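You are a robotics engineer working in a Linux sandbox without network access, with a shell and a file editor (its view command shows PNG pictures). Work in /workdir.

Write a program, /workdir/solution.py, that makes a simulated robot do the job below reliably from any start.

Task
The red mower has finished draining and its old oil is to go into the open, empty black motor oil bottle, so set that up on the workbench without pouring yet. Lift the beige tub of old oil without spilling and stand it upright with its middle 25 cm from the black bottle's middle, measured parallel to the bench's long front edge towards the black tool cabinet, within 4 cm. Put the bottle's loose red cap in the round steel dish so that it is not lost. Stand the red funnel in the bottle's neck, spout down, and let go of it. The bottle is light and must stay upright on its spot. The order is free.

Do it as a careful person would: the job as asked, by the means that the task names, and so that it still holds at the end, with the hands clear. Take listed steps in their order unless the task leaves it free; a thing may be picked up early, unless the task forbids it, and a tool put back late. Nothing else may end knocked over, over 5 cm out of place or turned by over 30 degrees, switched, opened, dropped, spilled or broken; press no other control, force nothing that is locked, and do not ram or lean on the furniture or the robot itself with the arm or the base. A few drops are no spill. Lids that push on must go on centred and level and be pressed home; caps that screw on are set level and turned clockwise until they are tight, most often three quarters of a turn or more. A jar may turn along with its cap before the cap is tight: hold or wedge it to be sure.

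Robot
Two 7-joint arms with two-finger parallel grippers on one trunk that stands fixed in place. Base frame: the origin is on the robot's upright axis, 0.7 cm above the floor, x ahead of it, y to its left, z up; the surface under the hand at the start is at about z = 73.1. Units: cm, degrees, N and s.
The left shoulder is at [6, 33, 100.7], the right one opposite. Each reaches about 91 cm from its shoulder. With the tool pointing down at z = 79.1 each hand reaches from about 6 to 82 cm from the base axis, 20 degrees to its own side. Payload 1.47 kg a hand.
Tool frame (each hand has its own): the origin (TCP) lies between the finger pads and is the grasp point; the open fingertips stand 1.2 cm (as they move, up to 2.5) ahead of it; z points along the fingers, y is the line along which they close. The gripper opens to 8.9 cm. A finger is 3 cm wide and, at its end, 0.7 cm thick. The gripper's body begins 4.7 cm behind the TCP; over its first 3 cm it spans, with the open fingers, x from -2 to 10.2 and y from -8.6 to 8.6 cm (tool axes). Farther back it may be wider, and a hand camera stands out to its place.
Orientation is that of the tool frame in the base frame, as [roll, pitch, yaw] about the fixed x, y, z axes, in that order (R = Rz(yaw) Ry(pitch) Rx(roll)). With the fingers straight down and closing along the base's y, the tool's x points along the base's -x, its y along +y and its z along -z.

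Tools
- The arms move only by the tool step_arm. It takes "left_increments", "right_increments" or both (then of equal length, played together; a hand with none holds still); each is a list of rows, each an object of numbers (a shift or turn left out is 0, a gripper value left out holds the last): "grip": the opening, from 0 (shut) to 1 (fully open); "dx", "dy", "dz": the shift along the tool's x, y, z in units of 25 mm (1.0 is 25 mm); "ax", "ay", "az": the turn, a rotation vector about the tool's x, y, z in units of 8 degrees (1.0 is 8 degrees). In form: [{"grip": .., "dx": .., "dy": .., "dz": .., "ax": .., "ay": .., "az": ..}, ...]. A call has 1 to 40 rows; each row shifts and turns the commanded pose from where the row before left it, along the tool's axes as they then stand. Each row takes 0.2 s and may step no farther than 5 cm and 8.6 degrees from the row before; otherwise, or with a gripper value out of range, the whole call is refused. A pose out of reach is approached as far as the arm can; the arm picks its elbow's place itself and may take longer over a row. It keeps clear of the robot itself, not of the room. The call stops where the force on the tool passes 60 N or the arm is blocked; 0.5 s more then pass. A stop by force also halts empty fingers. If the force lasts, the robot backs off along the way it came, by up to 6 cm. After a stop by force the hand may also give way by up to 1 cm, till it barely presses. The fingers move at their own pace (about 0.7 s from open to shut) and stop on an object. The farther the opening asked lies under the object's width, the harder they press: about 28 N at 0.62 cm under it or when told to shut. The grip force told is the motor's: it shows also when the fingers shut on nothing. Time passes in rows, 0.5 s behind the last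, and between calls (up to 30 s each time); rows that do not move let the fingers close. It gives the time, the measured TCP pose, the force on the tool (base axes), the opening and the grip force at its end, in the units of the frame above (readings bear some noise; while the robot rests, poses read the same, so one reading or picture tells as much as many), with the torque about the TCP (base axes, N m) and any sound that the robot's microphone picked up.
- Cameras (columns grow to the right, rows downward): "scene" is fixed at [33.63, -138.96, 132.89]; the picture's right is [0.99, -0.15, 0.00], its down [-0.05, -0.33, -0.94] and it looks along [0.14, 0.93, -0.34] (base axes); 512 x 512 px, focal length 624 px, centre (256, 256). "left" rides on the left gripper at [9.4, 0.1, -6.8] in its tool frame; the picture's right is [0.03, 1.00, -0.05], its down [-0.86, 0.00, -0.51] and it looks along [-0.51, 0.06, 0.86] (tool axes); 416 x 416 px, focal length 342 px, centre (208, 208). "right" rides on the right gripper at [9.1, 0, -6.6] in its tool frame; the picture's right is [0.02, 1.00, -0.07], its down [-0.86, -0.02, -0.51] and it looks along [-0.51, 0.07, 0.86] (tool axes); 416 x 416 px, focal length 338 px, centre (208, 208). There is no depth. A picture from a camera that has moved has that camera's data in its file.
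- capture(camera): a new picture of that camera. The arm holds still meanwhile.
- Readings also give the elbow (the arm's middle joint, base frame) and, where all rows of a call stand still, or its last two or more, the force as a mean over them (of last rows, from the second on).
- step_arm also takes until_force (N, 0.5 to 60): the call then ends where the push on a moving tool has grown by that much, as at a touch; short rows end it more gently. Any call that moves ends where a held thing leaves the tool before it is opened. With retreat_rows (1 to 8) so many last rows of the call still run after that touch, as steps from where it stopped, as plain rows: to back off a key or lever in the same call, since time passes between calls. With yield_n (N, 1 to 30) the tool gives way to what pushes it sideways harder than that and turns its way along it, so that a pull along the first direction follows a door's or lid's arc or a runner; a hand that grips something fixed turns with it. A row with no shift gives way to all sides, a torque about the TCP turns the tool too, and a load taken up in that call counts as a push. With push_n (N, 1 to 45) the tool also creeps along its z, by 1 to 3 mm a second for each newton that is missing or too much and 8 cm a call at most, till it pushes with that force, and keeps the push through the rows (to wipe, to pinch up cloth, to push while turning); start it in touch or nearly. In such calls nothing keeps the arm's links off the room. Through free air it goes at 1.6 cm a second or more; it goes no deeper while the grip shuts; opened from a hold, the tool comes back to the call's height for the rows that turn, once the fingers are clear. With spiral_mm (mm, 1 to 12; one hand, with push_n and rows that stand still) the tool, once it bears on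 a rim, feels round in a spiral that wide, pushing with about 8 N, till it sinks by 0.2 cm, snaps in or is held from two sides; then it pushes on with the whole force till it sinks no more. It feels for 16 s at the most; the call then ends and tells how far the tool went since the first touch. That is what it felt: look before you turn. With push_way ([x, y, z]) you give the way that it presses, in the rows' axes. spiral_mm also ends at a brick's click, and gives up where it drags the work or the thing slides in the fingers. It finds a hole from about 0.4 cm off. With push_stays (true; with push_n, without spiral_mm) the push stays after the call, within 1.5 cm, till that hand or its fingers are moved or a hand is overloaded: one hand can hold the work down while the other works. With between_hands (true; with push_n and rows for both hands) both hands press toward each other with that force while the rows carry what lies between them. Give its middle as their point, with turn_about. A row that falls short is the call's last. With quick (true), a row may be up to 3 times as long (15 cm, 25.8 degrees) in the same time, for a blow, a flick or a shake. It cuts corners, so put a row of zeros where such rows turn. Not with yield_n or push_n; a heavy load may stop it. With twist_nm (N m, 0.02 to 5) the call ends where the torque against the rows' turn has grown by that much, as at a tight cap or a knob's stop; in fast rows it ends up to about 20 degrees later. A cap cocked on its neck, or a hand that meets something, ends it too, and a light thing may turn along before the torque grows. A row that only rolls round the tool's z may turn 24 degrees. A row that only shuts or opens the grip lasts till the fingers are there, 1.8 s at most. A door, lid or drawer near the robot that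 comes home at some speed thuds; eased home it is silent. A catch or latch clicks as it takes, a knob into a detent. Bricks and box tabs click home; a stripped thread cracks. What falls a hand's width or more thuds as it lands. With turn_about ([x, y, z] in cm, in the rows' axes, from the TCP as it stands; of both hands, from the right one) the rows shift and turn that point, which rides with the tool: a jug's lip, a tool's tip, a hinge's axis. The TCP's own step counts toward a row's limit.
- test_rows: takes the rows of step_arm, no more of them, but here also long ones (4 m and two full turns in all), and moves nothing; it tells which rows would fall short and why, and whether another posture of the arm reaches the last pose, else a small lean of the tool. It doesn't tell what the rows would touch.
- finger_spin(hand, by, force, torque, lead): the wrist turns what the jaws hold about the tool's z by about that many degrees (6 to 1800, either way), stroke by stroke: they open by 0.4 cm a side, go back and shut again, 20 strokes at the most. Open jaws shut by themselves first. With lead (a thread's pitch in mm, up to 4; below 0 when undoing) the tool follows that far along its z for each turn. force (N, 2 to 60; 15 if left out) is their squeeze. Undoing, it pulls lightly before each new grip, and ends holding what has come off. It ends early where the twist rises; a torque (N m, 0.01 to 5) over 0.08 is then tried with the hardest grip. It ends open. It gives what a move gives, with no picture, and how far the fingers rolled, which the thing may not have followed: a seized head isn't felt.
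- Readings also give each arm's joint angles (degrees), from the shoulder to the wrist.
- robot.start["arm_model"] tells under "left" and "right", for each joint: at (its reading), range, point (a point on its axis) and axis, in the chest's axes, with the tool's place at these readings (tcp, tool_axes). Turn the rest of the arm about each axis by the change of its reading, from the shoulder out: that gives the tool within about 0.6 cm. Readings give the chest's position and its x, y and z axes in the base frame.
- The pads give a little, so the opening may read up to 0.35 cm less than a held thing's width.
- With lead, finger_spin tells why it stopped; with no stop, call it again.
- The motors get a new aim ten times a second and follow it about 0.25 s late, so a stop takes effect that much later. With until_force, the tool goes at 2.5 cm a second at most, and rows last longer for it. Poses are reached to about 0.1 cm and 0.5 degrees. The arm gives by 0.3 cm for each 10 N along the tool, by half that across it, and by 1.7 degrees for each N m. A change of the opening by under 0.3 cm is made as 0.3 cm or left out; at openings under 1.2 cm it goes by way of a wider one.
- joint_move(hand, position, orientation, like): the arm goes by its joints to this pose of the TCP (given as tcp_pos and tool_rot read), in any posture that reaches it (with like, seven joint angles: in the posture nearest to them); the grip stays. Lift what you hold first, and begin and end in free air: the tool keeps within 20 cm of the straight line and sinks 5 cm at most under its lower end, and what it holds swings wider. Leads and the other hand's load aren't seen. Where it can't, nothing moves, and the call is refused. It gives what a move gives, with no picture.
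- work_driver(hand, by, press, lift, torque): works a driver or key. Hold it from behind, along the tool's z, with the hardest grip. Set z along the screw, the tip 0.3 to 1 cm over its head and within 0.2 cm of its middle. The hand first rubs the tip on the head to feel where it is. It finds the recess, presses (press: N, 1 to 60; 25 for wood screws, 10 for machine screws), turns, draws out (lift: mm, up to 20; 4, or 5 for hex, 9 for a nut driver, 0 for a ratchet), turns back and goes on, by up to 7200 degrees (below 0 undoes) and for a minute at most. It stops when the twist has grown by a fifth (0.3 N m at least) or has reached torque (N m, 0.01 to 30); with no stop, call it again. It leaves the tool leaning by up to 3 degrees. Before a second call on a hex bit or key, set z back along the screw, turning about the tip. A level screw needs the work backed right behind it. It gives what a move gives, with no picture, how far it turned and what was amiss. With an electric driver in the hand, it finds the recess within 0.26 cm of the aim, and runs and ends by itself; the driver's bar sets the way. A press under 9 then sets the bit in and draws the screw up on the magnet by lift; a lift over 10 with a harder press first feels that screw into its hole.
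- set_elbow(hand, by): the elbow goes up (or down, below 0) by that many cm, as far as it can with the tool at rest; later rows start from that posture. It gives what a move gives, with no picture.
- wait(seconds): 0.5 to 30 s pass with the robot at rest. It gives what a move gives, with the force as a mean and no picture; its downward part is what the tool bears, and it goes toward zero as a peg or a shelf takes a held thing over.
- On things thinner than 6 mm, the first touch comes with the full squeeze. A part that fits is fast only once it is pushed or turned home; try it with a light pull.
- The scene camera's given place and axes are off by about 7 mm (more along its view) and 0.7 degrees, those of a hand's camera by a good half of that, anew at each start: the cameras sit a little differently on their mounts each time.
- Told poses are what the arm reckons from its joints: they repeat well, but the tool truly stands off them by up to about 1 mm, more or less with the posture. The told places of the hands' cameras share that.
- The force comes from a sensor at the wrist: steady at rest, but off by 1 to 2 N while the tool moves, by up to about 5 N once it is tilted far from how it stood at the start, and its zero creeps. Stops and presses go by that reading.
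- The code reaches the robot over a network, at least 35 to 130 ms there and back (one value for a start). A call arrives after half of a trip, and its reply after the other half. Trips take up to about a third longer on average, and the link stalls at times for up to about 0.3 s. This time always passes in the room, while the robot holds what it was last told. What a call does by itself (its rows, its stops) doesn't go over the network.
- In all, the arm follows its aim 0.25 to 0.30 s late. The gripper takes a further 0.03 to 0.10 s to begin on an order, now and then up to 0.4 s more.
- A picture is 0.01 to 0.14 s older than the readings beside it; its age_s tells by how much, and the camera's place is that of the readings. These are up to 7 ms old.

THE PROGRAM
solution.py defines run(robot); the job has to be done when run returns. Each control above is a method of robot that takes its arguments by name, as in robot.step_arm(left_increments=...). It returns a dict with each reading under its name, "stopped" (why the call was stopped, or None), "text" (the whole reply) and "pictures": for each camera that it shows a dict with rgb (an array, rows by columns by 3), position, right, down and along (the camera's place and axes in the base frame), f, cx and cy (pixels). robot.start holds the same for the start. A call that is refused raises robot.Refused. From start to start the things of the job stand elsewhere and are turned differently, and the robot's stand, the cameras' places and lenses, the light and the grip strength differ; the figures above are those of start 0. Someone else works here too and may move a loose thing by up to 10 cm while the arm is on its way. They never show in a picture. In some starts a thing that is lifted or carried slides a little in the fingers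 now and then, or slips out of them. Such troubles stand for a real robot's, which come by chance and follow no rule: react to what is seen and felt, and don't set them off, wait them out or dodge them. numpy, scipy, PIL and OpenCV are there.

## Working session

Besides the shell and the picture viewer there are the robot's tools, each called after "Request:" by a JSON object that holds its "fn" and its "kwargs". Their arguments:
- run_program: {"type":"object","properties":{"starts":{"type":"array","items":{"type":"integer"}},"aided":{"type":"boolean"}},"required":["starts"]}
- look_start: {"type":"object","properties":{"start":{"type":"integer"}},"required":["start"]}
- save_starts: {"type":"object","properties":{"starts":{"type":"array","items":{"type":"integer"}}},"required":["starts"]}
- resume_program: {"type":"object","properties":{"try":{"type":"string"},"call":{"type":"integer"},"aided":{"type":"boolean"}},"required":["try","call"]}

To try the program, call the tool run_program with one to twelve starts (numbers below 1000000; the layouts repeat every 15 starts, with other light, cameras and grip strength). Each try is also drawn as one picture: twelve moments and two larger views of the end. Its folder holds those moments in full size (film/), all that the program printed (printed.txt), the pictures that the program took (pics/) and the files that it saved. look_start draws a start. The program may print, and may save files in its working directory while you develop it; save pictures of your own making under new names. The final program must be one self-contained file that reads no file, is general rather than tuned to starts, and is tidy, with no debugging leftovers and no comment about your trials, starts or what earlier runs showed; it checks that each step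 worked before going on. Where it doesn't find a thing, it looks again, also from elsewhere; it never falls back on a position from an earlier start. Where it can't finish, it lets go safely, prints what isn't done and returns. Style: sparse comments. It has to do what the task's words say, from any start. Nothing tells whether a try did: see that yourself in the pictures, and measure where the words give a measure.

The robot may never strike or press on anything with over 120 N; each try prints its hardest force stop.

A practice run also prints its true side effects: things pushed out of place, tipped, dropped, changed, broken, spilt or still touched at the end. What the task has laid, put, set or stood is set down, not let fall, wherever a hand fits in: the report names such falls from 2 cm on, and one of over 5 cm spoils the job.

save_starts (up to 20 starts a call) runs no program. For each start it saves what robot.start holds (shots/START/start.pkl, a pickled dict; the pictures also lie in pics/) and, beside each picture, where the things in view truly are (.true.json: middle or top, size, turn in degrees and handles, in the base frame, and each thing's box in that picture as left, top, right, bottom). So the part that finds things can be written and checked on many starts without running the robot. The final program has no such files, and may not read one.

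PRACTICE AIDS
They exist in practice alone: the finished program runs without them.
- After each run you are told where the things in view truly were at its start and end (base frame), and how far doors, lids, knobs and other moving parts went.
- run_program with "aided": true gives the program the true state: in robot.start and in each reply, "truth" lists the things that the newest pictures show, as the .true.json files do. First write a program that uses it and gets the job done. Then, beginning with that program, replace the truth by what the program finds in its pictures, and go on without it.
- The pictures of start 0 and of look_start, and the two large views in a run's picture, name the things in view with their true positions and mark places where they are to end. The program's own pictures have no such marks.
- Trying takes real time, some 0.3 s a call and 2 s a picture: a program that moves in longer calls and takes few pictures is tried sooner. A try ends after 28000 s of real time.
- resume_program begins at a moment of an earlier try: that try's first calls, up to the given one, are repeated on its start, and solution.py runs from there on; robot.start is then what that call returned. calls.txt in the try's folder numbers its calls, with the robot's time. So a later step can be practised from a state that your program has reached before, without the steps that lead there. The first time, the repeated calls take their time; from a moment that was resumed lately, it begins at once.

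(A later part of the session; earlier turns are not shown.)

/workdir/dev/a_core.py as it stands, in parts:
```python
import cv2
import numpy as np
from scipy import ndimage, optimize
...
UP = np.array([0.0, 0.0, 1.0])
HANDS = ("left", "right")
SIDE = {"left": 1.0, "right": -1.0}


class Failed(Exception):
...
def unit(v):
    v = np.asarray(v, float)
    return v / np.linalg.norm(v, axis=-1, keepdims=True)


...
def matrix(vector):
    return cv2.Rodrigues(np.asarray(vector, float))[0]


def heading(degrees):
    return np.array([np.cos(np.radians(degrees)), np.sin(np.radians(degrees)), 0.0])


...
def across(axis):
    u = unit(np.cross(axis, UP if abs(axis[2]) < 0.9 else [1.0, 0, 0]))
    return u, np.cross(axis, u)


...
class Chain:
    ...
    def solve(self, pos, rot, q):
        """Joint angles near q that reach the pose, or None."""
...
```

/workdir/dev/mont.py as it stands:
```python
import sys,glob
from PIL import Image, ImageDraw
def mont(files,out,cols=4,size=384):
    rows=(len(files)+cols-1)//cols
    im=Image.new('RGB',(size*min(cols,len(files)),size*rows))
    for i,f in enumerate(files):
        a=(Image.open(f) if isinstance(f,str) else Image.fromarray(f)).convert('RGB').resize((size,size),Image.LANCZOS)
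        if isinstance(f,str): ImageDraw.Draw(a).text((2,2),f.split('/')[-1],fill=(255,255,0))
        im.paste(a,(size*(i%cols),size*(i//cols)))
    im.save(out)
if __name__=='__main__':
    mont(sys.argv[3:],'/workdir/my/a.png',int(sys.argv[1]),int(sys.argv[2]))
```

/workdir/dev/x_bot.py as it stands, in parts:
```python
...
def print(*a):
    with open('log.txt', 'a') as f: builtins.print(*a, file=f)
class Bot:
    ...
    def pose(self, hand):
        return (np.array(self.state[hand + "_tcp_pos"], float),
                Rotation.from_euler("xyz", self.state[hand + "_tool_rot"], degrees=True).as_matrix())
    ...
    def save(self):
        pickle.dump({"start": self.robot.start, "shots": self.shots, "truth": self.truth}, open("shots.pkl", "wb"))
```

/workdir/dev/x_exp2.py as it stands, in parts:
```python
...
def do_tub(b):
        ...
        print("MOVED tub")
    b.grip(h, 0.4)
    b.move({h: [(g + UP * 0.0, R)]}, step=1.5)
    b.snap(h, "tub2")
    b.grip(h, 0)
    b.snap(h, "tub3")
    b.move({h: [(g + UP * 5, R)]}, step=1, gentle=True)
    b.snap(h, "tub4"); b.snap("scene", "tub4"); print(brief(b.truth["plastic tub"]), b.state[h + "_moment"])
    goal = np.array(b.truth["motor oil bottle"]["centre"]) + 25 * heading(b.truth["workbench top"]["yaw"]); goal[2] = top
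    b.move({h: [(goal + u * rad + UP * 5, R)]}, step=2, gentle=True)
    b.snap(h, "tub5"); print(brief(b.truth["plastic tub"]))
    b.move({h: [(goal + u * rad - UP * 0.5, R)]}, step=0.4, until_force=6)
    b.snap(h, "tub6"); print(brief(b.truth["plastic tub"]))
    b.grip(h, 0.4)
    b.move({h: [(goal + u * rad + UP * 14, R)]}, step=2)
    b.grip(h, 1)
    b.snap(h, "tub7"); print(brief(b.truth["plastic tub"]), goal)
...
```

View /workdir/my/a.png

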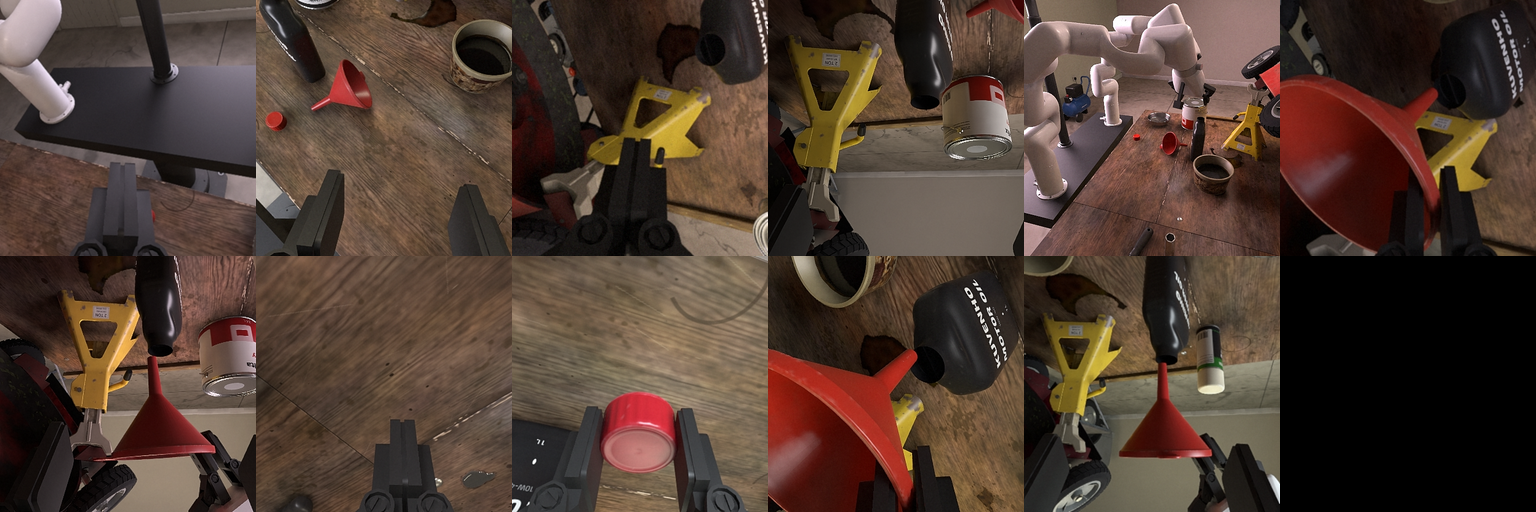

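```bash
cd /workdir/dev; cat > b_view.py <<'EOF'


# ---------------------------------------------------------------- pictures

def fingertip(opening):
    """How far the fingertips stand ahead of the TCP."""
    return 2.5 - 1.3 * (opening / 8.9) ** 2.5


def corners(xs, ys, zs):
    return np.array([[x, y, z] for x in xs for y in ys for z in zs], float)


def sample(image, uv, outside=0):
    flat = uv.reshape(-1, 2).astype(np.float32)
    grid = np.pad(flat, ((0, -len(flat) % 1024), (0, 0))).reshape(-1, 1024, 2)
    out = cv2.remap(image, grid, None, cv2.INTER_LINEAR, borderValue=(outside,) * 4)
    return out.reshape((-1,) + image.shape[2:])[:len(flat)].reshape(uv.shape[:-1] + image.shape[2:])


class View:
    """A hand camera's picture; mount is the shared correction to that camera's told place."""

    def __init__(self, picture, hand, mount, pose, opening):
        self.hand, self.mount, self.pose = hand, mount, pose
        self.rgb = np.asarray(picture["rgb"]).astype(np.float32)
        self.told_place = np.array(picture["position"], float)
        self.told_axes = np.column_stack([picture[k] for k in ("right", "down", "along")])
        self.f, self.centre = picture["f"], np.array([picture["cx"], picture["cy"]]) - 0.5
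        self.clear = np.zeros(self.rgb.shape[:2], np.float32)
        self.clear[2:-2, 2:-2] = 1
        half, tip = opening / 2, fingertip(opening)
        for side in (-1, 1):
            finger = np.vstack([corners((-1.9, 1.9), (half - 0.3, half + 2.0), (tip + 0.3,)),
                                corners((-1.9, 2.2), (half - 0.3, half + 4.0), (-3.0,))]) * [1, side, 1]
            self.fill(self.clear, pose[0] + finger @ pose[1].T, 0)

    def placed(self, mount=None):
        mount = self.mount if mount is None else mount
        return self.told_place + self.told_axes @ mount[:3], self.told_axes @ matrix(mount[3:])

    def project(self, points):
        place, axes = self.placed()
        local = (points - place) @ axes
        depth = local[..., 2:]
        return np.where(depth > 1, self.f * local[..., :2] / np.maximum(depth, 1) + self.centre, -1e4)

    def onto(self, uv, z, mount=None):
        """Where the rays through these pixels meet the level plane at z."""
        place, axes = self.placed(mount)
        rays = np.concatenate([(uv - self.centre) / self.f, np.ones_like(uv[..., :1])], -1) @ axes.T
        return place + rays * (z - place[2]) / rays[..., 2:]

    def sees(self, points):
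        return sample(self.clear, self.project(points)) > 0.99

    def fill(self, image, points, value):
        uv = self.project(points)
        uv = uv[(np.abs(uv) < 9e3).all(-1)]
        if len(uv) > 2:
            cv2.fillConvexPoly(image, cv2.convexHull(np.round(uv).astype(np.int32)), value)

    @cached_property
    def smooth(self):
        return cv2.GaussianBlur(self.rgb, (0, 0), 0.8)

    @cached_property
    def grey(self):
        return self.smooth.mean(-1)

    @cached_property
    def redness(self):
        r, g, b = np.moveaxis(self.smooth, -1, 0)
        return (r - g - 0.7 * np.maximum(g - b, 0)) / (r + 12)


def level_grid(z, cell, low=AREA[0], high=AREA[1]):
    x, y = np.meshgrid(np.arange(low[0], high[0], cell), np.arange(low[1], high[1], cell), indexing="ij")
    return np.stack([x, y, np.full_like(x, z, dtype=float)], -1)


def blur(image, sigma):
    return cv2.GaussianBlur(image.astype(np.float32), (0, 0), sigma)


def grain(view, grid, fine):
    """The picture's contrast-normalised texture laid onto a grid, and where it is valid."""
    uv = view.project(grid)
    flat = sample(np.log(view.grey + 8), uv)
    detail = blur(flat, fine) - blur(flat, 3)
    valid = cv2.erode((sample(view.clear, uv) > 0.99).astype(np.uint8), np.ones((9, 9), np.uint8))
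    detail *= valid
    return detail / np.sqrt(blur(detail ** 2, 4) + 1e-4), valid


def rough_height(views):
    heights, scores = np.arange(64.0, 86.0, 0.75), []
    for z in heights:
        layers = np.array([grain(v, level_grid(z, 0.7), 1.0)[0] for v in views])
        scores.append((layers.sum(0) ** 2 - (layers ** 2).sum(0)).sum())
    return heights[np.argmax(scores)]


def match_grain(views, z, reach):
    """Pixels of pairs of views that show the same spot of the bench top."""
    cell, half = 0.2, 14
    grid = level_grid(z, cell)
    layers = [grain(v, grid, 0.8) for v in views]
    span = half + reach
    matches = []
    for i, j in combinations(range(len(views)), 2):
        (a, seen_a), (b, seen_b) = layers[i], layers[j]
        both = cv2.erode(seen_a & seen_b, np.ones((2 * span + 1,) * 2, np.uint8), borderValue=0)
        spots = np.argwhere(both[::22, ::22]) * 22
        pairs = []
        for r, c in spots[::1 + len(spots) // 60]:
            score = cv2.matchTemplate(b[r - span:r + span + 1, c - span:c + span + 1],
                                      a[r - half:r + half + 1, c - half:c + half + 1], cv2.TM_CCOEFF_NORMED)
            m, n = np.unravel_index(score.argmax(), score.shape)
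            if score[m, n] > 0.6 and 0 < m < 2 * reach and 0 < n < 2 * reach:
                shift = np.array([m + peak_offset(*score[m - 1:m + 2, n]), n + peak_offset(*score[m, n - 1:n + 2])])
                pairs.append((grid[r, c], grid[r, c] + np.r_[(shift - reach) * cell, 0]))
        if len(pairs) > 3:
            pairs = np.array(pairs)
            matches.append((views[i], views[i].project(pairs[:, 0]), views[j], views[j].project(pairs[:, 1])))
    return matches


def peak_offset(before, at, after):
    return np.clip(0.5 * (after - before) / np.maximum(2 * at - before - after, 1e-6), -0.5, 0.5)


def calibrate(views, mounts):
    """Adjusts the cameras' mounts till all views agree on the wood grain; gives the bench's height."""
    x = np.r_[np.zeros(12), rough_height(views)]
    spread = np.tile([0.3] * 3 + [0.006] * 3, 2)

    def errors(x):
        mount = dict(zip(HANDS, (x[:6], x[6:12])))
        gaps = np.concatenate([(a.onto(p, x[12], mount[a.hand]) - b.onto(q, x[12], mount[b.hand]))[:, :2].ravel()
                               for a, p, b, q in matches])
        return np.r_[gaps / np.sqrt(1 + (gaps / slack) ** 2) / 0.5, x[:12] / spread]

    for reach, slack in ((13, 0.8), (4, 0.2)):
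        matches = match_grain(views, x[12], reach)
        if len(matches) < 5:
            raise Failed("the bench top was not found")
        x = optimize.least_squares(errors, x, x_scale=np.r_[spread, 0.3], max_nfev=20, ftol=1e-4).x
        mounts["left"][:], mounts["right"][:] = x[:6], x[6:12]
    return x[12]
EOF
python3 - <<'EOF'
s=open('a_core.py').read()
s=s.replace("import cv2\n","from functools import cached_property\nfrom itertools import combinations, product\n\nimport cv2\n").replace('SIDE = {"left": 1.0, "right": -1.0}\n','SIDE = {"left": 1.0, "right": -1.0}\nAREA = np.array([[8.0, -72.0], [104.0, 68.0]])\n')
open('a_core.py','w').write(s)
EOF
cat > off.py <<'EOF'
import glob,pickle,time,sys,os
for f in sorted(glob.glob('/workdir/dev/[a-h]_*.py')): exec(compile(open(f).read(),f,'exec'))
from mont import mont
np.set_printoptions(precision=2,suppress=True,linewidth=200)
RUNS=['006_start0']+[f'007_start{s}' for s in (1,2,3,4,5,6,7,9,10,12)]
def load(run,cal=True):
    D=pickle.load(open(f'/workdir/runs/{run}/shots.pkl','rb'))
    mounts={h:np.zeros(6) for h in HANDS}
    cf=f'/workdir/my/cal_{run}.pkl'; z=None
    if cal and os.path.exists(cf): mounts,z=pickle.load(open(cf,'rb'))
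    V=[];T={}
    for s in D['shots']:
        h=s['camera']
        for x in s.get('truth') or []:
            if x['name']=='lid' and x['size'][0]>5: continue
            T[x['name']]=x
        if h=='scene': continue
        v=View(s,h,mounts[h],s['poses'][h],s['opening'][h]); v.tag=s['tag']; v.truth=dict(T); v.all=s.get('truth'); V.append(v)
    return V,mounts,z
def tagged(V,*t): return [v for v in V if v.tag in t]
EOF
cat > t2.py <<'EOF'
from off import *
for run in RUNS:
    V,m,_=load(run,False); S=tagged(V,'survey')
    t=time.process_time(); z=calibrate(S,m); t=time.process_time()-t
    M=match_grain(S,z,4)
    g=np.concatenate([(a.onto(p,z)-b.onto(q,z))[:,:2] for a,p,b,q in M])
    print(run,'dz %.2f'%(z-S[-1].truth['workbench top']['top'][2]),'t %.1f'%t,len(g),np.median(np.abs(g),0),[(m[h][:3],np.degrees(m[h][3:])) for h in HANDS].__repr__().replace('array',''))
    pickle.dump((m,z),open(f'/workdir/my/cal_{run}.pkl','wb'))
EOF
python3 t2.py
```

```text
006_start0 dz 0.10 t 2.9 1429 [0.02 0.04] [(([ 0.29, -0.12, -0.67]), ([ 0.17, -0.46,  0.14])), (([-0.31,  0.11,  0.56]), ([ 0.05, -0.11, -0.02]))]
007_start1 dz 0.11 t 2.5 1320 [0.02 0.02] [(([-0.05, -0.3 ,  0.5 ]), ([ 0.24, -0.37,  0.11])), (([-0.37, -0.29, -0.1 ]), ([ 0.31, -0.08, -0.04]))]
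007_start2 dz 0.07 t 2.4 1242 [0.02 0.02] [(([0.11, 0.2 , 0.33]), ([0.28, 0.16, 0.42])), (([-0.4 , -0.31, -0.21]), ([-0.13, -0.43,  0.15]))]
007_start3 dz 0.08 t 2.4 921 [0.03 0.04] [(([ 0.03, -0.2 , -0.03]), ([-0.27, -0.12,  0.32])), (([-0.47, -0.23, -0.35]), ([-0.02,  0.2 , -0.21]))]
007_start4 dz 0.11 t 2.5 1334 [0.03 0.03] [(([ 0.06, -0.93, -0.08]), ([0.29, 0.02, 0.33])), (([-0.14,  0.22,  0.05]), ([-0.15,  0.12, -0.17]))]
007_start5 dz 0.10 t 2.5 1434 [0.05 0.04] [(([ 0.41, -0.1 ,  0.76]), ([-0.07, -0.09, -0.  ])), (([-0.24, -0.11, -1.05]), ([-0.66,  0.23,  0.21]))]
007_start6 dz -0.06 t 2.3 1200 [0.03 0.03] [(([-0.1 , -0.31, -0.28]), ([ 0.21, -0.25, -0.02])), (([0.03, 0.07, 0.36]), ([-0.09, -0.01,  0.3 ]))]
007_start7 dz -0.09 t 2.6 1657 [0.03 0.03] [(([ 0.35, -0.23, -0.98]), ([-0.18,  0.52,  0.18])), (([-0.04, -0.22, -0.14]), ([ 0.04, -0.27,  0.04]))]
007_start9 dz -0.00 t 2.3 1163 [0.03 0.03] [(([ 0.04, -0.43,  0.4 ]), ([ 0.48,  0.37, -0.11])), (([-0.41, -0.29, -0.3 ]), ([ 0.36,  0.03, -0.13]))]
007_start10 dz 0.03 t 2.1 1261 [0.02 0.03] [(([-0.05,  0.07,  0.09]), ([-0.09,  0.39, -0.09])), (([-0.24, -0.29,  0.75]), ([ 0.37,  0.2 , -0.14]))]
007_start12 dz -0.35 t 2.0 1150 [0.04 0.05] [(([ 0.35,  0.16, -0.33]), ([-0.23,  0.15, -0.07])), (([-0.01, -0.19, -0.77]), ([-0.2 , -0.07,  0.23]))]
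```

```bash
cd /workdir/dev; sed -i 's/spread = np.tile(\[0.3\] \* 3 + \[0.006\] \* 3, 2)/spread = np.tile([0.3, 0.3, 0.6, 0.006, 0.006, 0.006], 2)/; s/\*\* 2) \/ 0.5, x\[:12\]/** 2) \/ 0.2, x[:12]/' b_view.py; python3 t2.py | cut -c1-42 | tr '\n' ';'; cat > t3.py <<'EOF'
from off import *
ims=[];red=[]
for run in RUNS[1:]:
    V,m,z=load(run); S=tagged(V,'survey')
    g=level_grid(z,0.4)
    L=np.array([np.where(v.sees(g)[...,None],sample(v.smooth,v.project(g)),np.nan) for v in S])
    import warnings; warnings.simplefilter('ignore')
    ims.append(np.nan_to_num(np.nanmedian(L,0)).astype(np.uint8))
    v=S[1]; red.append(cv2.applyColorMap(np.clip(v.redness*255/0.8,0,255).astype(np.uint8),cv2.COLORMAP_TURBO)[...,::-1])
from PIL import Image
a=np.vstack([np.hstack(ims[i:i+4]) for i in (0,4)])
b=np.vstack([np.hstack([cv2.resize(x,(280,280)) for x in red[i:i+5]]) for i in (0,5)])
Image.fromarray(np.vstack([a,b])).save('../my/a.png')
EOF
python3 t3.py
```

```text
006_start0 dz 0.11 t 2.6 1427 [0.02 0.03] ;007_start1 dz -0.00 t 2.1 1320 [0.02 0.02];007_start2 dz 0.05 t 2.0 1242 [0.02 0.02] ;007_start3 dz 0.16 t 2.0 923 [0.03 0.04] [;007_start4 dz 0.05 t 2.3 1334 [0.03 0.03] ;007_start5 dz 0.16 t 2.1 1429 [0.04 0.04] ;007_start6 dz -0.11 t 2.1 1201 [0.03 0.03];007_start7 dz 0.08 t 2.3 1657 [0.03 0.03] ;007_start9 dz -0.07 t 2.1 1162 [0.03 0.03];007_start10 dz -0.12 t 2.1 1258 [0.01 0.02;007_start12 dz -0.08 t 2.3 1150 [0.04 0.05;
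```

View /workdir/my/a.png

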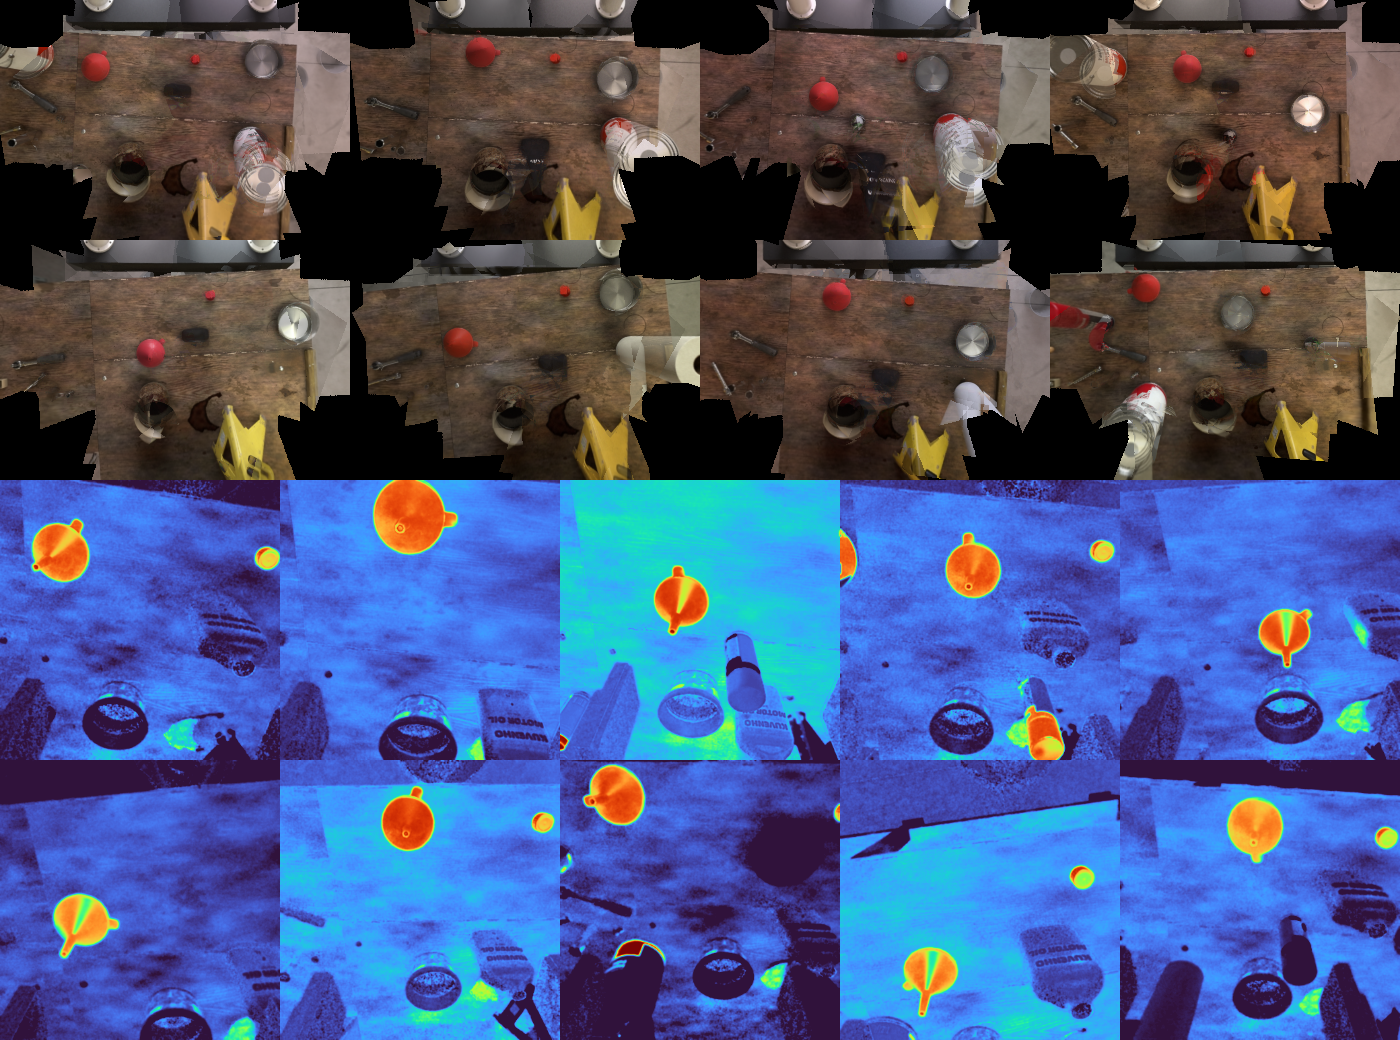

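```bash
cd /workdir/dev; python3 - <<'EOF'
s=open('b_view.py').read()
s=s.replace('''class View:
    """A hand camera's picture; mount is the shared correction to that camera's told place."""

    def __init__(self, picture, hand, mount, pose, opening):
        self.hand, self.mount, self.pose = hand, mount, pose
''','''def ramp(value, none, full):
    return np.clip((value - none) / (full - none), 0, 1)


class Camera:
    """Corrections to a hand camera's told place and to its colours."""

    def __init__(self, hand):
        self.hand, self.mount, self.gain = hand, np.zeros(6), np.ones(3, np.float32)


class View:
    def __init__(self, picture, camera, pose, opening):
        self.camera, self.hand, self.pose = camera, camera.hand, pose
''').replace("mount = self.mount if","mount = self.camera.mount if")
i=s.index('    @cached_property'); j=s.index('def level_grid')
s=s[:i]+'''    @cached_property
    def grey(self):
        return blur(self.rgb.mean(-1), 0.8)

    @cached_property
    def colour(self):
        return blur(self.rgb, 0.8) * self.camera.gain

    @cached_property
    def tint(self):
        """Shortfall of green and of blue against red."""
        r, g, b = np.moveaxis(self.colour, -1, 0)
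        return (r - g) / (r + 12), (r - b) / (r + 12)

    @cached_property
    def red(self):
        green, blue = self.tint
        return ramp(green - 0.7 * np.maximum(blue - green, 0), 0.2, 0.48)

    @cached_property
    def wood(self):
        green, blue = (blur(t, 1.0) for t in self.tint)
        return ramp(blue, 0.16, 0.26) * ramp(green, 0.1, 0.16) * ramp(green, 0.42, 0.35) * ramp(blue - green, 0.34, 0.27)

    @cached_property
    def neutral(self):
        green, blue = self.tint
        return ramp(np.abs(blue), 0.28, 0.16) * ramp(np.abs(green), 0.2, 0.13)

    @cached_property
    def beige(self):
        green, blue = self.tint
        return 0.6 * np.log(self.grey + 10) - 3 * np.abs(green - 0.1) - np.abs(blue - 0.27)

    @cached_property
    def gloom(self):
        return -np.log(self.grey + 6)

    @cached_property
    def black(self):
        return ramp(self.grey, 85, 55) * self.neutral


'''+s[j:]
s=s.replace("def calibrate(views, mounts):","def calibrate(views, cameras):").replace('''        mounts["left"][:], mounts["right"][:] = x[:6], x[6:12]
''','''        cameras["left"].mount, cameras["right"].mount = x[:6], x[6:12]
    for hand in HANDS:
        wood = np.vstack([sample(view.rgb, uv) for a, p, b, q in matches for view, uv in ((a, p), (b, q))
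                          if view.hand == hand])
        gain = WOOD / np.median(wood / (wood.sum(1, keepdims=True) + 1), 0)
        cameras[hand].gain = (gain / gain.mean()).astype(np.float32)
''')
open('b_view.py','w').write(s)
s=open('a_core.py').read()
s=s.replace("AREA =","WOOD = np.array([1.0, 0.73, 0.57])\nAREA =")
open('a_core.py','w').write(s)
s=open('off.py').read()
s=s.replace("mounts={h:np.zeros(6) for h in HANDS}","mounts={h:Camera(h) for h in HANDS}").replace("View(s,h,mounts[h]","View(s,mounts[h]")
open('off.py','w').write(s)
EOF
cat > t2.py <<'EOF'
from off import *
for run in RUNS:
    V,m,_=load(run,False); S=tagged(V,'survey')
    z=calibrate(S,m)
    print(run[4:],'dz %.2f'%(z-S[-1].truth['workbench top']['top'][2]),m['left'].gain,m['right'].gain)
    pickle.dump((m,z),open(f'/workdir/my/cal_{run}.pkl','wb'))
EOF
python3 t2.py
cat > t3.py <<'EOF'
from off import *
# profiles in the vertical plane through the axis, facing the camera
ims=[]
for run in ['006_start0','007_start4']:
    V,m,z=load(run)
    v=[x for x in tagged(V,'over2') if x.hand=='right'][0]
    b=v.truth['motor oil bottle']; n=np.array(b['centre']); n[2]=b['foot_top_z'][1]
    side=unit(np.cross(n-v.placed()[0],UP))
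    hh,rr=np.meshgrid(np.arange(15,-6,-1/32),np.arange(-7,7,1/32),indexing='ij')
    im=sample(v.colour,v.project(n+rr[...,None]*side+hh[...,None]*UP))
    im=(np.clip(im/255,0,1)**0.6*255)
    im[::32,::4]=(0,255,0); im[::4,::32]=(0,255,0)
    ims.append(im.astype(np.uint8)); print(v.truth['funnel'],n)
V,m,z=load('006_start0')
v=tagged(V,'tub7')[0]; w=[x for x in tagged(V,'over') if x.hand=='left'][0]
ims.append(np.vstack([cv2.resize((np.clip(a/255,0,1)**0.6*255).astype(np.uint8),(336,336)) for a in (v.colour[:280,130:410],w.colour[40:200,220:380])]))
from PIL import Image
Image.fromarray(np.hstack(ims)).save('../my/a.png')
EOF
python3 t3.py
```

```text
start0 dz 0.11 [1.01 0.99 1.  ] [1.01 1.02 0.96]
start1 dz -0.00 [1.04 1.03 0.92] [1.06 0.98 0.96]
start2 dz 0.05 [1.02 1.   0.98] [1.05 0.99 0.95]
start3 dz 0.16 [1.08 1.01 0.91] [1.02 1.06 0.92]
start4 dz 0.05 [0.99 1.03 0.99] [1.   0.97 1.03]
start5 dz 0.16 [1.08 0.96 0.96] [1.06 0.99 0.95]
start6 dz -0.11 [1.03 0.94 1.03] [1.07 0.97 0.96]
start7 dz 0.08 [1.08 1.   0.92] [1.01 1.01 0.98]
start9 dz -0.07 [1.02 0.95 1.03] [1.07 0.96 0.97]
start10 dz -0.12 [1.07 1.   0.93] [1.03 1.03 0.94]
start12 dz -0.08 [0.98 1.   1.02] [1.08 1.   0.92]
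{'name': 'funnel', 'centre': [47.1, -9.4, 101.9], 'size': [13.1, 11.2, 12.1], 'yaw': -132.0, 'tilt': 179, 'foot_top_z': [95.7, 108.2]} [47.8 -8.6 94.8]
{'name': 'funnel', 'centre': [43.5, -2.6, 103.0], 'size': [13.2, 11.2, 12.2], 'yaw': -32.0, 'tilt': 176, 'foot_top_z': [96.4, 109.6]} [42.6 -2.  95.4]
```

View /workdir/my/a.png

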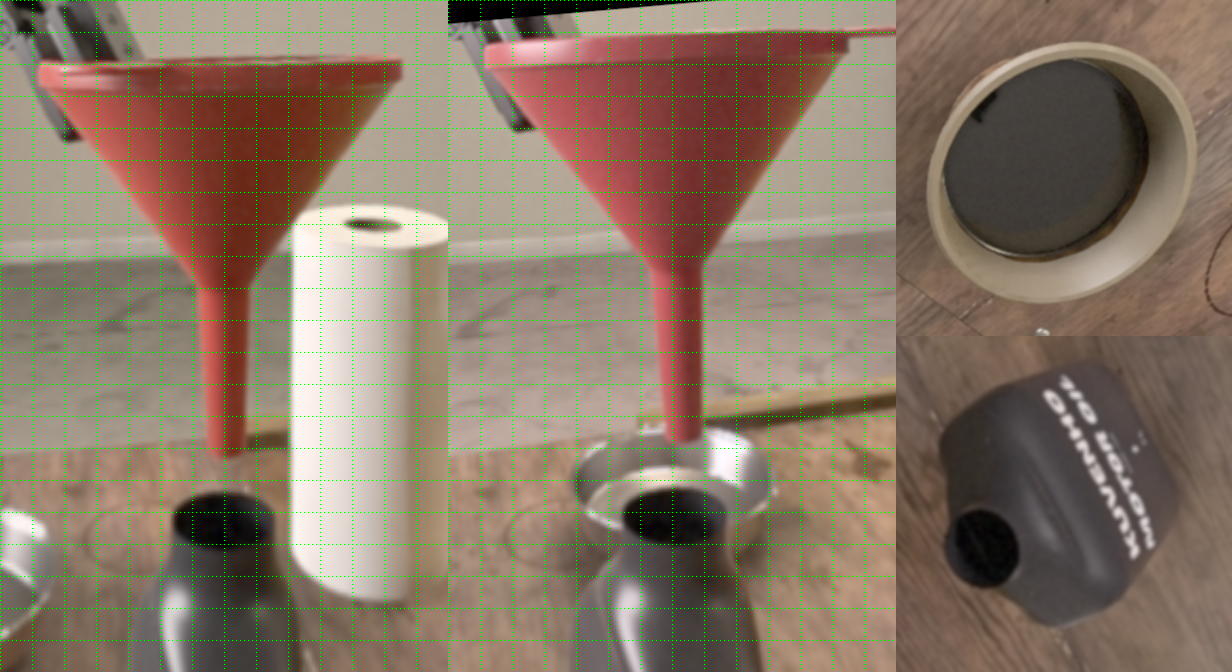

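```bash
cd /workdir/dev; cat > c_find.py <<'EOF'


# ---------------------------------------------------------------- round things

class Solid:
    """A body of revolution: convex pieces of (radius, height) rings about an axis."""

    pieces, feature, contrast = (), "red", 0.3

    def __init__(self, origin, axis=UP, scale=1.0):
        self.origin, self.axis, self.scale = np.array(origin, float), unit(axis), scale
        self.support = 0.0

    def at(self, origin, axis=None):
        return type(self)(origin, self.axis if axis is None else axis, self.scale)

    def carried(self, pose):
        return self.at(pose[0] + pose[1] @ self.origin, pose[1] @ self.axis)

    def relative(self, pose):
        return self.at(pose[1].T @ (self.origin - pose[0]), pose[1].T @ self.axis)

    def along(self, height):
        return self.origin + self.axis * height * self.scale

    def rings(self, piece, count=36):
        u, v = across(self.axis)
        t = np.linspace(0, 2 * np.pi, count, endpoint=False)[:, None]
        return np.vstack([self.along(h) + r * self.scale * (u * np.cos(t) + v * np.sin(t)) for r, h in piece])

    def outline(self, view):
        """Points on the silhouette with their outward normals in the picture."""
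        hulls = []
        for piece in self.pieces:
            points = self.rings(piece)
            uv = view.project(points).astype(np.float32)
            if np.abs(uv).max() > 5e3:
                return np.zeros((0, 3)), np.zeros((0, 2))
            order = cv2.convexHull(uv, returnPoints=False).ravel()
            hulls.append((points[order], uv[order]))
        found = []
        for points, uv in hulls:
            edges = np.roll(uv, -1, 0) - uv
            ends = np.r_[0, np.cumsum(np.linalg.norm(edges, axis=1))]
            places = np.interp(np.linspace(0, ends[-1], 48, endpoint=False), ends, np.arange(len(ends)))
            i, share = places.astype(int), (places % 1)[:, None]
            spots = points[i] + share * (np.roll(points, -1, 0) - points)[i]
            keep = [all(other is uv or cv2.pointPolygonTest(other, tuple(p), True) < -2 for _, other in hulls)
                    for p in view.project(spots)]
            found.append((spots[keep], unit(edges[i, ::-1] * [1, -1] + 1e-9)[keep]))
        return tuple(np.vstack(part) for part in zip(*found))

    def edges(self, view, reach):
        """For visible outline points: how far out, in cm, the picture's edge lies (nan for none)."""
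        points, normals = self.outline(view)
        seen = view.sees(points) if len(points) else []
        points, normals = points[seen], normals[seen]
        if len(points) < 8:
            return None
        px = view.f / np.linalg.norm(points - view.placed()[0], axis=1)
        span = int(max(4, reach * px.mean()))
        steps = np.arange(-span - 3, span + 4)
        uv = view.project(points)[:, None] + normals[:, None] * steps[:, None]
        line = sample(getattr(view, self.feature), uv)
        line[sample(view.clear, uv) < 0.99] = np.nan
        drop = np.nan_to_num((line[:, :-4] + line[:, 1:-3] - line[:, 3:-1] - line[:, 4:]) / 2)
        best = 1 + np.argmax(drop[:, 1:-1] * (1 - 0.5 * (steps[3:-3] / span) ** 2), axis=1)
        before, peak, after = (drop[np.arange(len(best)), best + k] for k in (-1, 0, 1))
        gap = steps[best + 2] + peak_offset(before, peak, after)
        return points, normals / px[:, None], np.where(peak > self.contrast, gap / px, np.nan)

    def fitted(self, views, freedom, reaches=(1.5, 1.0, 0.6, 0.3)):
        """Fits the outline to the views; freedom is the expected error in x, y, z, tilt and scale."""
        spread = np.array(freedom[:4] + freedom[3:]) + 1e-6
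        u, v = across(self.axis)

        def model(x):
            x = x * spread
            return type(self)(self.origin + x[:3], self.axis + x[3] * u + x[4] * v, self.scale + x[5])

        x, new = np.zeros(6), model(np.zeros(6))
        for reach in reaches:
            jac, gaps = [], []
            for view in views:
                found = new.edges(view, reach)
                if found is not None:
                    points, normals, gap = found
                    arm = points - new.origin
                    motions = [*np.eye(3), np.cross(v, arm), np.cross(-u, arm), arm]
                    jac.append(np.column_stack([((view.project(points + 1e-3 * m) - view.project(points))
                                                 * normals).sum(1) * 1e3 for m in motions]))
                    gaps.append(gap)
            if not gaps:
                return new
            jac, gaps = np.vstack(jac) * spread, np.concatenate(gaps)
            good = np.isfinite(gaps)
            jac, gaps, step = jac[good], gaps[good], np.zeros(6)
            for soft in (1.0, 0.5, 0.25, 0.25):
                weight = 30 / (1 + ((gaps - jac @ step) / (soft * reach)) ** 2) ** 2
                step = np.linalg.solve((jac.T * weight) @ jac + np.eye(6), (jac.T * weight) @ gaps - x)
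            x = x + step
            new = model(x)
        new.support = np.sum(np.abs(gaps - jac @ step) < 0.22) / max(len(good), 24)
        return new


class Funnel(Solid):
    """The origin is the middle of the mouth; the axis runs to the spout."""

    radius, length, slope = 5.6, 12.15, 35.0
    pieces = (((5.6, 0), (5.6, 0.65), (0.8, 7.0)), ((0.8, 7.0), (0.57, 12.15)))
    cover = ((8.3, -0.5), (7.0, 2.0), (1.3, 12.8))

    @property
    def tip(self):
        return self.along(self.length)

    def lying(self, middle, yaw):
        dip = np.arctan2(5.6 - 0.8, 12.15 - 0.65)
        axis = heading(yaw) * np.cos(dip) - UP * np.sin(dip)
        return self.at(middle + (UP * (5.6 * np.cos(dip) + 0.65 * np.sin(dip)) - 2.5 * heading(yaw)) * self.scale, axis)

    def tab(self, views):
        """The direction in which the tab stands out from the rim, or None if it is hidden."""
        ring = self.rings(((6.6, 0.1),), 72)
        red, count = np.zeros(72), np.zeros(72)
        for view in views:
            free = view.clear.copy()
            for piece in self.pieces:
                view.fill(free, self.rings([(r + 0.3, h) for r, h in piece]), 0)
            uv = view.project(ring)
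            seen = sample(free, uv) > 0.99
            red += seen * sample(view.red, uv)
            count += seen
        share = ndimage.uniform_filter1d(red / np.maximum(count, 1), 3, mode="wrap")
        return unit(ring[share.argmax()] - self.along(0.1)) if share.max() > 0.5 else None


class Cap(Solid):
    """The origin is its middle."""

    radius, height = 1.92, 2.1
    pieces = (((1.92, -1.05), (1.92, 1.05)),)
    cover = ((2.7, -1.5), (2.7, 1.6))


class Tub(Solid):
    """The origin is the middle of the rim."""

    radius, height = 7.0, 8.7
    pieces, feature, contrast = (((7.0, -1.0), (7.0, 0)),), "beige", 0.12
    cover = ((7.9, 0.5), (7.2, -8.7))


class Dish(Solid):
    """The origin is the middle of the rim."""

    radius, height = 7.2, 4.1


class Neck(Solid):
    """The bottle's open mouth."""

    radius, height = 1.5, 21.6
    pieces, feature, contrast = (((1.5, 0),),), "gloom", 0.2


# ---------------------------------------------------------------- finding things

def agreement(views, feature, grid):
    """Mean of a feature over the views that see each point."""
    total, count = np.zeros((2,) + grid.shape[:-1], np.float32)
    for view in views:
        uv = view.project(grid)
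        seen = sample(view.clear, uv)
        total += seen * sample(getattr(view, feature), uv)
        count += seen
    return total / np.maximum(count, min(2, 0.5 + len(views) / 4))


def band_mean(image, inner, outer, cell):
    n = int(outer / cell) + 1
    r = np.hypot(*np.mgrid[-n:n + 1, -n:n + 1]) * cell
    kernel = ((r >= inner) & (r <= outer)).astype(np.float32)
    return cv2.filter2D(image, -1, kernel / kernel.sum())


def ring_scores(views, grid, radii, cell):
    """How well the views agree on a circular edge in the grid's plane about each point, for each radius."""
    field, count = np.zeros(grid.shape[:2], complex), np.zeros(grid.shape[:2])
    for view in views:
        uv = view.project(grid)
        seen = cv2.erode(sample(view.clear, uv), np.ones((5, 5), np.uint8)) > 0.99
        gx, gy = np.gradient(blur(sample(view.gloom, uv), 0.6))
        field += seen * (gx + 1j * gy) ** 2 / (gx ** 2 + gy ** 2 + 0.08 ** 2)
        count += seen
    field /= np.maximum(count, min(3, len(views)))
    n = int(max(radii) / cell) + 4
    x, y = np.mgrid[-n:n + 1, -n:n + 1] * cell
    scores = []
    for radius in radii:
        weight = np.exp(-0.5 * ((np.hypot(x, y) - radius) / cell) ** 2)
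        kernel = weight / weight.sum() * np.exp(2j * np.arctan2(y, x))
        scores.append(cv2.filter2D(field.real, -1, kernel.real) + cv2.filter2D(field.imag, -1, kernel.imag))
    return np.array(scores)


def peaks(score, grid, least, most):
    spots = np.argwhere((score == ndimage.maximum_filter(score, 9)) & (score > least))
    return [grid[tuple(s)] for s in sorted(spots, key=lambda s: -score[tuple(s)])[:most]]


class Bench:
    """The bench top's height, front edge and left end."""

    def __init__(self, views, z):
        self.z = z
        grid = level_grid(z, 0.4)
        wood = agreement(views, "wood", grid)

        def step(yaw, part):
            bins = np.round((grid[part] @ heading(yaw) + 200) / 0.4).astype(int)
            count = np.bincount(bins, minlength=1000)
            mean = np.bincount(bins, wood[part], 1000) / np.maximum(count, 1)
            rise = np.convolve(mean, [1, 1, 1, 0, -1, -1, -1], "same") / 3
            rise[ndimage.minimum_filter1d(count, 7) < 0.6 * count.max()] = 0
            return rise.max(), yaw, rise.argmax() * 0.4 - 200

        front = (grid[..., 0] < 55) & (np.abs(grid[..., 1] + 10) < 35)
        quality, self.yaw, self.front = max(step(yaw, front) for yaw in np.arange(-25, 25, 0.25))
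        if quality < 0.2:
            raise Failed("the bench's front edge was not found")
        self.inward, self.rightward = heading(self.yaw), heading(self.yaw - 90)
        quality, _, end = step(self.yaw - 90, np.abs(self.depth(grid) - 17) < 15)
        self.end = end if quality > 0.15 else -AREA[1, 1]

    def depth(self, points):
        return points @ self.inward - self.front

    def holds(self, points, margin=0.0):
        return (np.abs(self.depth(points) - 33) < 33 - margin) & (points @ self.rightward > self.end + margin)

    def grid(self, height, cell, near=None, span=26.0):
        if near is None:
            return level_grid(self.z + height, cell)
        return level_grid(self.z + height, cell, near[:2] - span, near[:2] + span)


def best_supported(things, least):
    return max((t for t in things if t.support >= least), key=lambda t: t.support, default=None)


def find_funnel(views, bench, known=None, near=None):
    grid = bench.grid(3.5, 0.5, near)
    score = blur(agreement(views, "red", grid), 5) * bench.holds(grid)
    model = known or Funnel(np.zeros(3), UP, 1.02)
    sizing = 0.0 if known else 0.04
    found = []
    for spot in peaks(score, grid, 0.35, 4):
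        foot = spot - 3.5 * UP
        seeing = [v for v in views if v.sees(spot)]
        guesses = [model.at(foot, UP)] + [model.lying(foot, yaw) for yaw in range(0, 360, 30)]
        for guess in guesses:
            found.append(guess.fitted(seeing, (2, 2, 0.02, 0.0 if guess is guesses[0] else 0.01, 0), (2.5, 1.5))
                         .fitted(seeing, (1, 1, 0.05, 0.0 if guess is guesses[0] else 0.1, sizing), (2.5, 1.5, 0.8, 0.4)))
            if found[-1].support > 0.9:
                break
    return best_supported([f for f in found if 0.88 < f.scale < 1.16], 0.7)


def find_cap(views, bench, known=None, near=None, floor=0.0):
    grid = bench.grid(floor + 1.4, 0.4, near)
    red = agreement(views, "red", grid)
    score = (band_mean(red, 0, 1.7, 0.4) - 1.5 * band_mean(red, 3.5, 5, 0.4)) * bench.holds(grid, -1)
    model = known or Cap(np.zeros(3), UP, 1.02)
    sizing = 0.0 if known else 0.04
    found = []
    for spot in peaks(score, grid, 0.25, 4):
        seeing = [v for v in views if v.sees(spot)]
        flat = model.at(spot + UP * (Cap.height / 2 * model.scale - 1.4), UP)
        found.append(flat.fitted(seeing, (2, 2, 0.02, 0, sizing), (1.2, 0.6, 0.3)))
        if found[-1].support < 0.97:
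            found += [model.at(spot + UP * (Cap.radius * model.scale - 1.4), heading(yaw))
                      .fitted(seeing, (2, 2, 0.02, 0.1, 0), (1.2, 0.6, 0.3)) for yaw in range(0, 180, 30)]
    return best_supported([c for c in found if 0.85 < c.scale < 1.2], 0.7)


def find_rim(views, bench, kind, likeness, scales, near):
    best = (0.0, None)
    for scale in scales:
        grid = bench.grid(kind.height * scale, 0.3, near)
        rings = ring_scores(views, grid, kind.radius * scale + np.array([-0.5, -0.1]), 0.3).max(0)
        score = rings * likeness(grid) * bench.holds(grid, 3)
        if score.max() > best[0]:
            best = score.max(), kind(grid[np.unravel_index(score.argmax(), score.shape)], UP, scale)
    return best


def find_tub(views, bench, known=None, near=None):
    oil = band_mean(agreement(views, "black", bench.grid(6.5, 0.3, near)), 0, 3, 0.3)
    score, tub = find_rim(views, bench, Tub, lambda grid: ramp(oil, 0.1, 0.4),
                          [known.scale] if known else (0.92, 0.98, 1.04, 1.1), near)
    if score < 0.2:
        return None
    freedom = (1, 1, 0.02, 0, 0) if known else (1, 1, 0.5, 0, 0.05)
    return best_supported([tub.fitted(views, freedom, (0.8, 0.5, 0.4))], 0.45)


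def find_dish(views, bench, known=None, near=None):
    steel = band_mean(agreement(views, "neutral", bench.grid(2.5, 0.3, near)), 0, 5.5, 0.3)
    score, dish = find_rim(views, bench, Dish, lambda grid: ramp(steel, 0.2, 0.6),
                           [known.scale] if known else (0.95, 1.01, 1.07), near)
    if score < 0.2:
        return None
    dish.support = score
    return dish


def find_neck(views, bench, known=None, near=None):
    grid = bench.grid(0, 0.5, near)
    body = np.min([band_mean(agreement(views, "black", grid + UP * h), 0, r, 0.5)
                   for h, r in ((2, 2.5), (16, 2.5), (19.5, 1.5))], axis=0)
    heights = [known.origin[2] - bench.z] if known else np.arange(19.6, 24.6, 0.3)
    found = []
    for spot in peaks(blur(body, 2) * bench.holds(grid, 2), grid, 0.3, 3):
        seeing = [v for v in views if v.sees(spot + UP * Neck.height)]
        best = (0.0, None)
        for height in heights if seeing else ():
            patch = bench.grid(height, 0.15, spot, 7)
            dark = ramp(band_mean(agreement(seeing, "grey", patch), 0, 1.1, 0.15), 45, 10)
            score = ring_scores(seeing, patch, [Neck.radius * height / Neck.height], 0.15)[0] * dark
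            if score.max() > best[0]:
                best = score.max(), Neck(patch[np.unravel_index(score.argmax(), score.shape)], UP, height / Neck.height)
        if best[0] > 0.1:
            found.append(best[1].fitted(seeing, (0.5, 0.5, 0.03 if known else 0.5, 0, 0.02), (0.5, 0.3, 0.2)))
    return best_supported(found, 0.6)
EOF
cat > t4.py <<'EOF'
from off import *
def ftrue(f):
    c=np.array(f['centre'])-heading(f['yaw'])*(f['size'][0]-f['size'][1])/2; c[2]=f['foot_top_z'][0]; return c
def top(t): return np.r_[t['centre'][:2],t['foot_top_z'][1]]
FIND=[('funnel',find_funnel,ftrue,lambda t:t['size'][1]/11.2),('lid',find_cap,lambda t:np.array(t['centre']),lambda t:t['size'][1]/3.84),('plastic tub',find_tub,top,lambda t:t['size'][2]/8.7),('steel parts dish',find_dish,top,lambda t:t['size'][0]/14.6),('motor oil bottle',find_neck,top,lambda t:t['size'][2]/21.7)]
if __name__=='__main__':
  for run in RUNS:
    V,m,z=load(run); S=tagged(V,'survey'); T=S[-1].truth
    B=Bench(S,z); w=T['workbench top']
    print(run[4:],'yaw',B.yaw-90-w['yaw'],'front %.1f'%(B.depth(np.array(w['top']))-w['size'][1]/2),'end %.1f'%(np.array(w['top'])@B.rightward-B.end-w['size'][0]/2),end=' | ')
    for n,fn,tr,sc in FIND:
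        t=time.process_time(); o=fn(S,B); t=time.process_time()-t
        print(n[-3:],None if o is None else '%s %.2f s%.2f'%(np.round((o.origin-tr(T[n]))*10).astype(int),o.scale/sc(T[n]),o.support),'%.1fs'%t,end=' | ')
    print()
EOF
python3 t4.py
```

```text
start0 yaw 0.0 front 0.1 end 4.1 | nel [-1  1  1] 1.01 s0.92 0.1s | lid [0 1 1] 1.03 s0.99 0.3s | tub [0 2 1] 1.08 s0.92 0.7s | ish [ 3 -2  2] 1.01 s0.46 0.5s | tle [ -1   0 -11] 0.98 s0.91 0.2s | 
start1 yaw -0.25 front 0.1 end 4.2 | nel [-1  1  0] 1.02 s0.91 0.1s | lid [0 0 0] 1.01 s1.00 0.3s | tub None 0.5s | ish [ 5 -2  0] 1.00 s0.54 0.4s | tle [ -1   0 -12] 0.99 s0.98 0.2s | 
start2 yaw -1.25 front 0.9 end 3.9 | nel [0 1 1] 1.01 s0.92 0.1s | lid [-1  0  0] 1.00 s1.00 0.2s | tub None 0.5s | ish [-1 -4  1] 1.01 s0.55 0.4s | tle [-19   6   1] 1.00 s0.85 0.1s | 
start3 yaw 3.25 front 1.2 end 5.2 | nel [1 1 2] 1.01 s0.90 0.1s | lid [2 0 0] 1.02 s0.98 0.3s | tub None 0.6s | ish [ 4 -1  2] 1.02 s0.44 0.4s | tle [-16  -7   1] 1.00 s0.85 0.1s | 
start4 yaw -0.75 front 0.2 end 4.2 | nel [0 0 0] 1.02 s0.85 1.0s | lid [0 1 1] 1.00 s1.00 0.3s | tub None 0.6s | ish [ 2 -2  1] 1.01 s0.57 0.4s | tle [  0   2 -12] 0.95 s0.72 0.2s | 
start5 yaw -0.5 front 0.3 end 3.8 | nel [0 0 2] 1.01 s0.90 1.1s | lid [ 0 -1  1] 1.01 s0.91 0.3s | tub None 0.6s | ish [ 2 -3  2] 1.00 s0.50 0.4s | tle [ 0  1 -9] 0.97 s0.83 0.2s | 
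start6 yaw 0.75 front 0.2 end 4.4 | nel [ 0  1 -1] 1.01 s0.93 0.3s | lid [ 0  0 -1] 1.00 s0.99 0.3s | tub [ 0  1 -1] 1.09 s0.89 0.6s | ish [ 6 -1  0] 1.01 s0.45 0.4s | tle [ -1   2 -13] 0.97 s0.93 0.2s | 
start7 yaw 0.0 front 0.3 end 4.4 | nel [-1  0  1] 1.02 s0.90 0.1s | lid [-1  0  0] 1.00 s0.99 0.2s | tub [-4 -1  0] 1.04 s0.55 0.6s | ish [ 0 -2  4] 1.07 s0.56 0.4s | tle [ -1   0 -12] 0.95 s0.75 0.1s | 
start9 yaw -2.0 front 3.6 end 3.0 | nel [ 1  0 -1] 1.02 s0.87 1.2s | lid [1 1 0] 0.99 s0.98 0.2s | tub [-1  1  1] 1.08 s0.86 0.6s | ish [ 2 -2  0] 1.01 s0.51 0.4s | tle [ -1   0 -12] 0.96 s0.72 0.2s | 
start10 yaw 0.0 front 0.3 end 4.4 | nel [ 0  0 -1] 1.01 s0.90 0.1s | lid [ 0  0 -2] 0.98 s1.00 0.3s | tub None 0.5s | ish [-1 -2  1] 1.04 s0.34 0.4s | tle [  0   1 -13] 0.97 s0.88 0.2s | 
start12 yaw -0.25 front 0.6 end 3.9 | nel [-2  0 -1] 1.01 s0.90 0.5s | lid [-1  0  0] 0.98 s0.98 0.2s | tub [ 0 -2 -2] 1.09 s0.85 0.5s | ish [ 1 -3  0] 1.01 s0.53 0.4s | tle [ -1  -1 -13] 0.98 s0.92 0.2s | 
```

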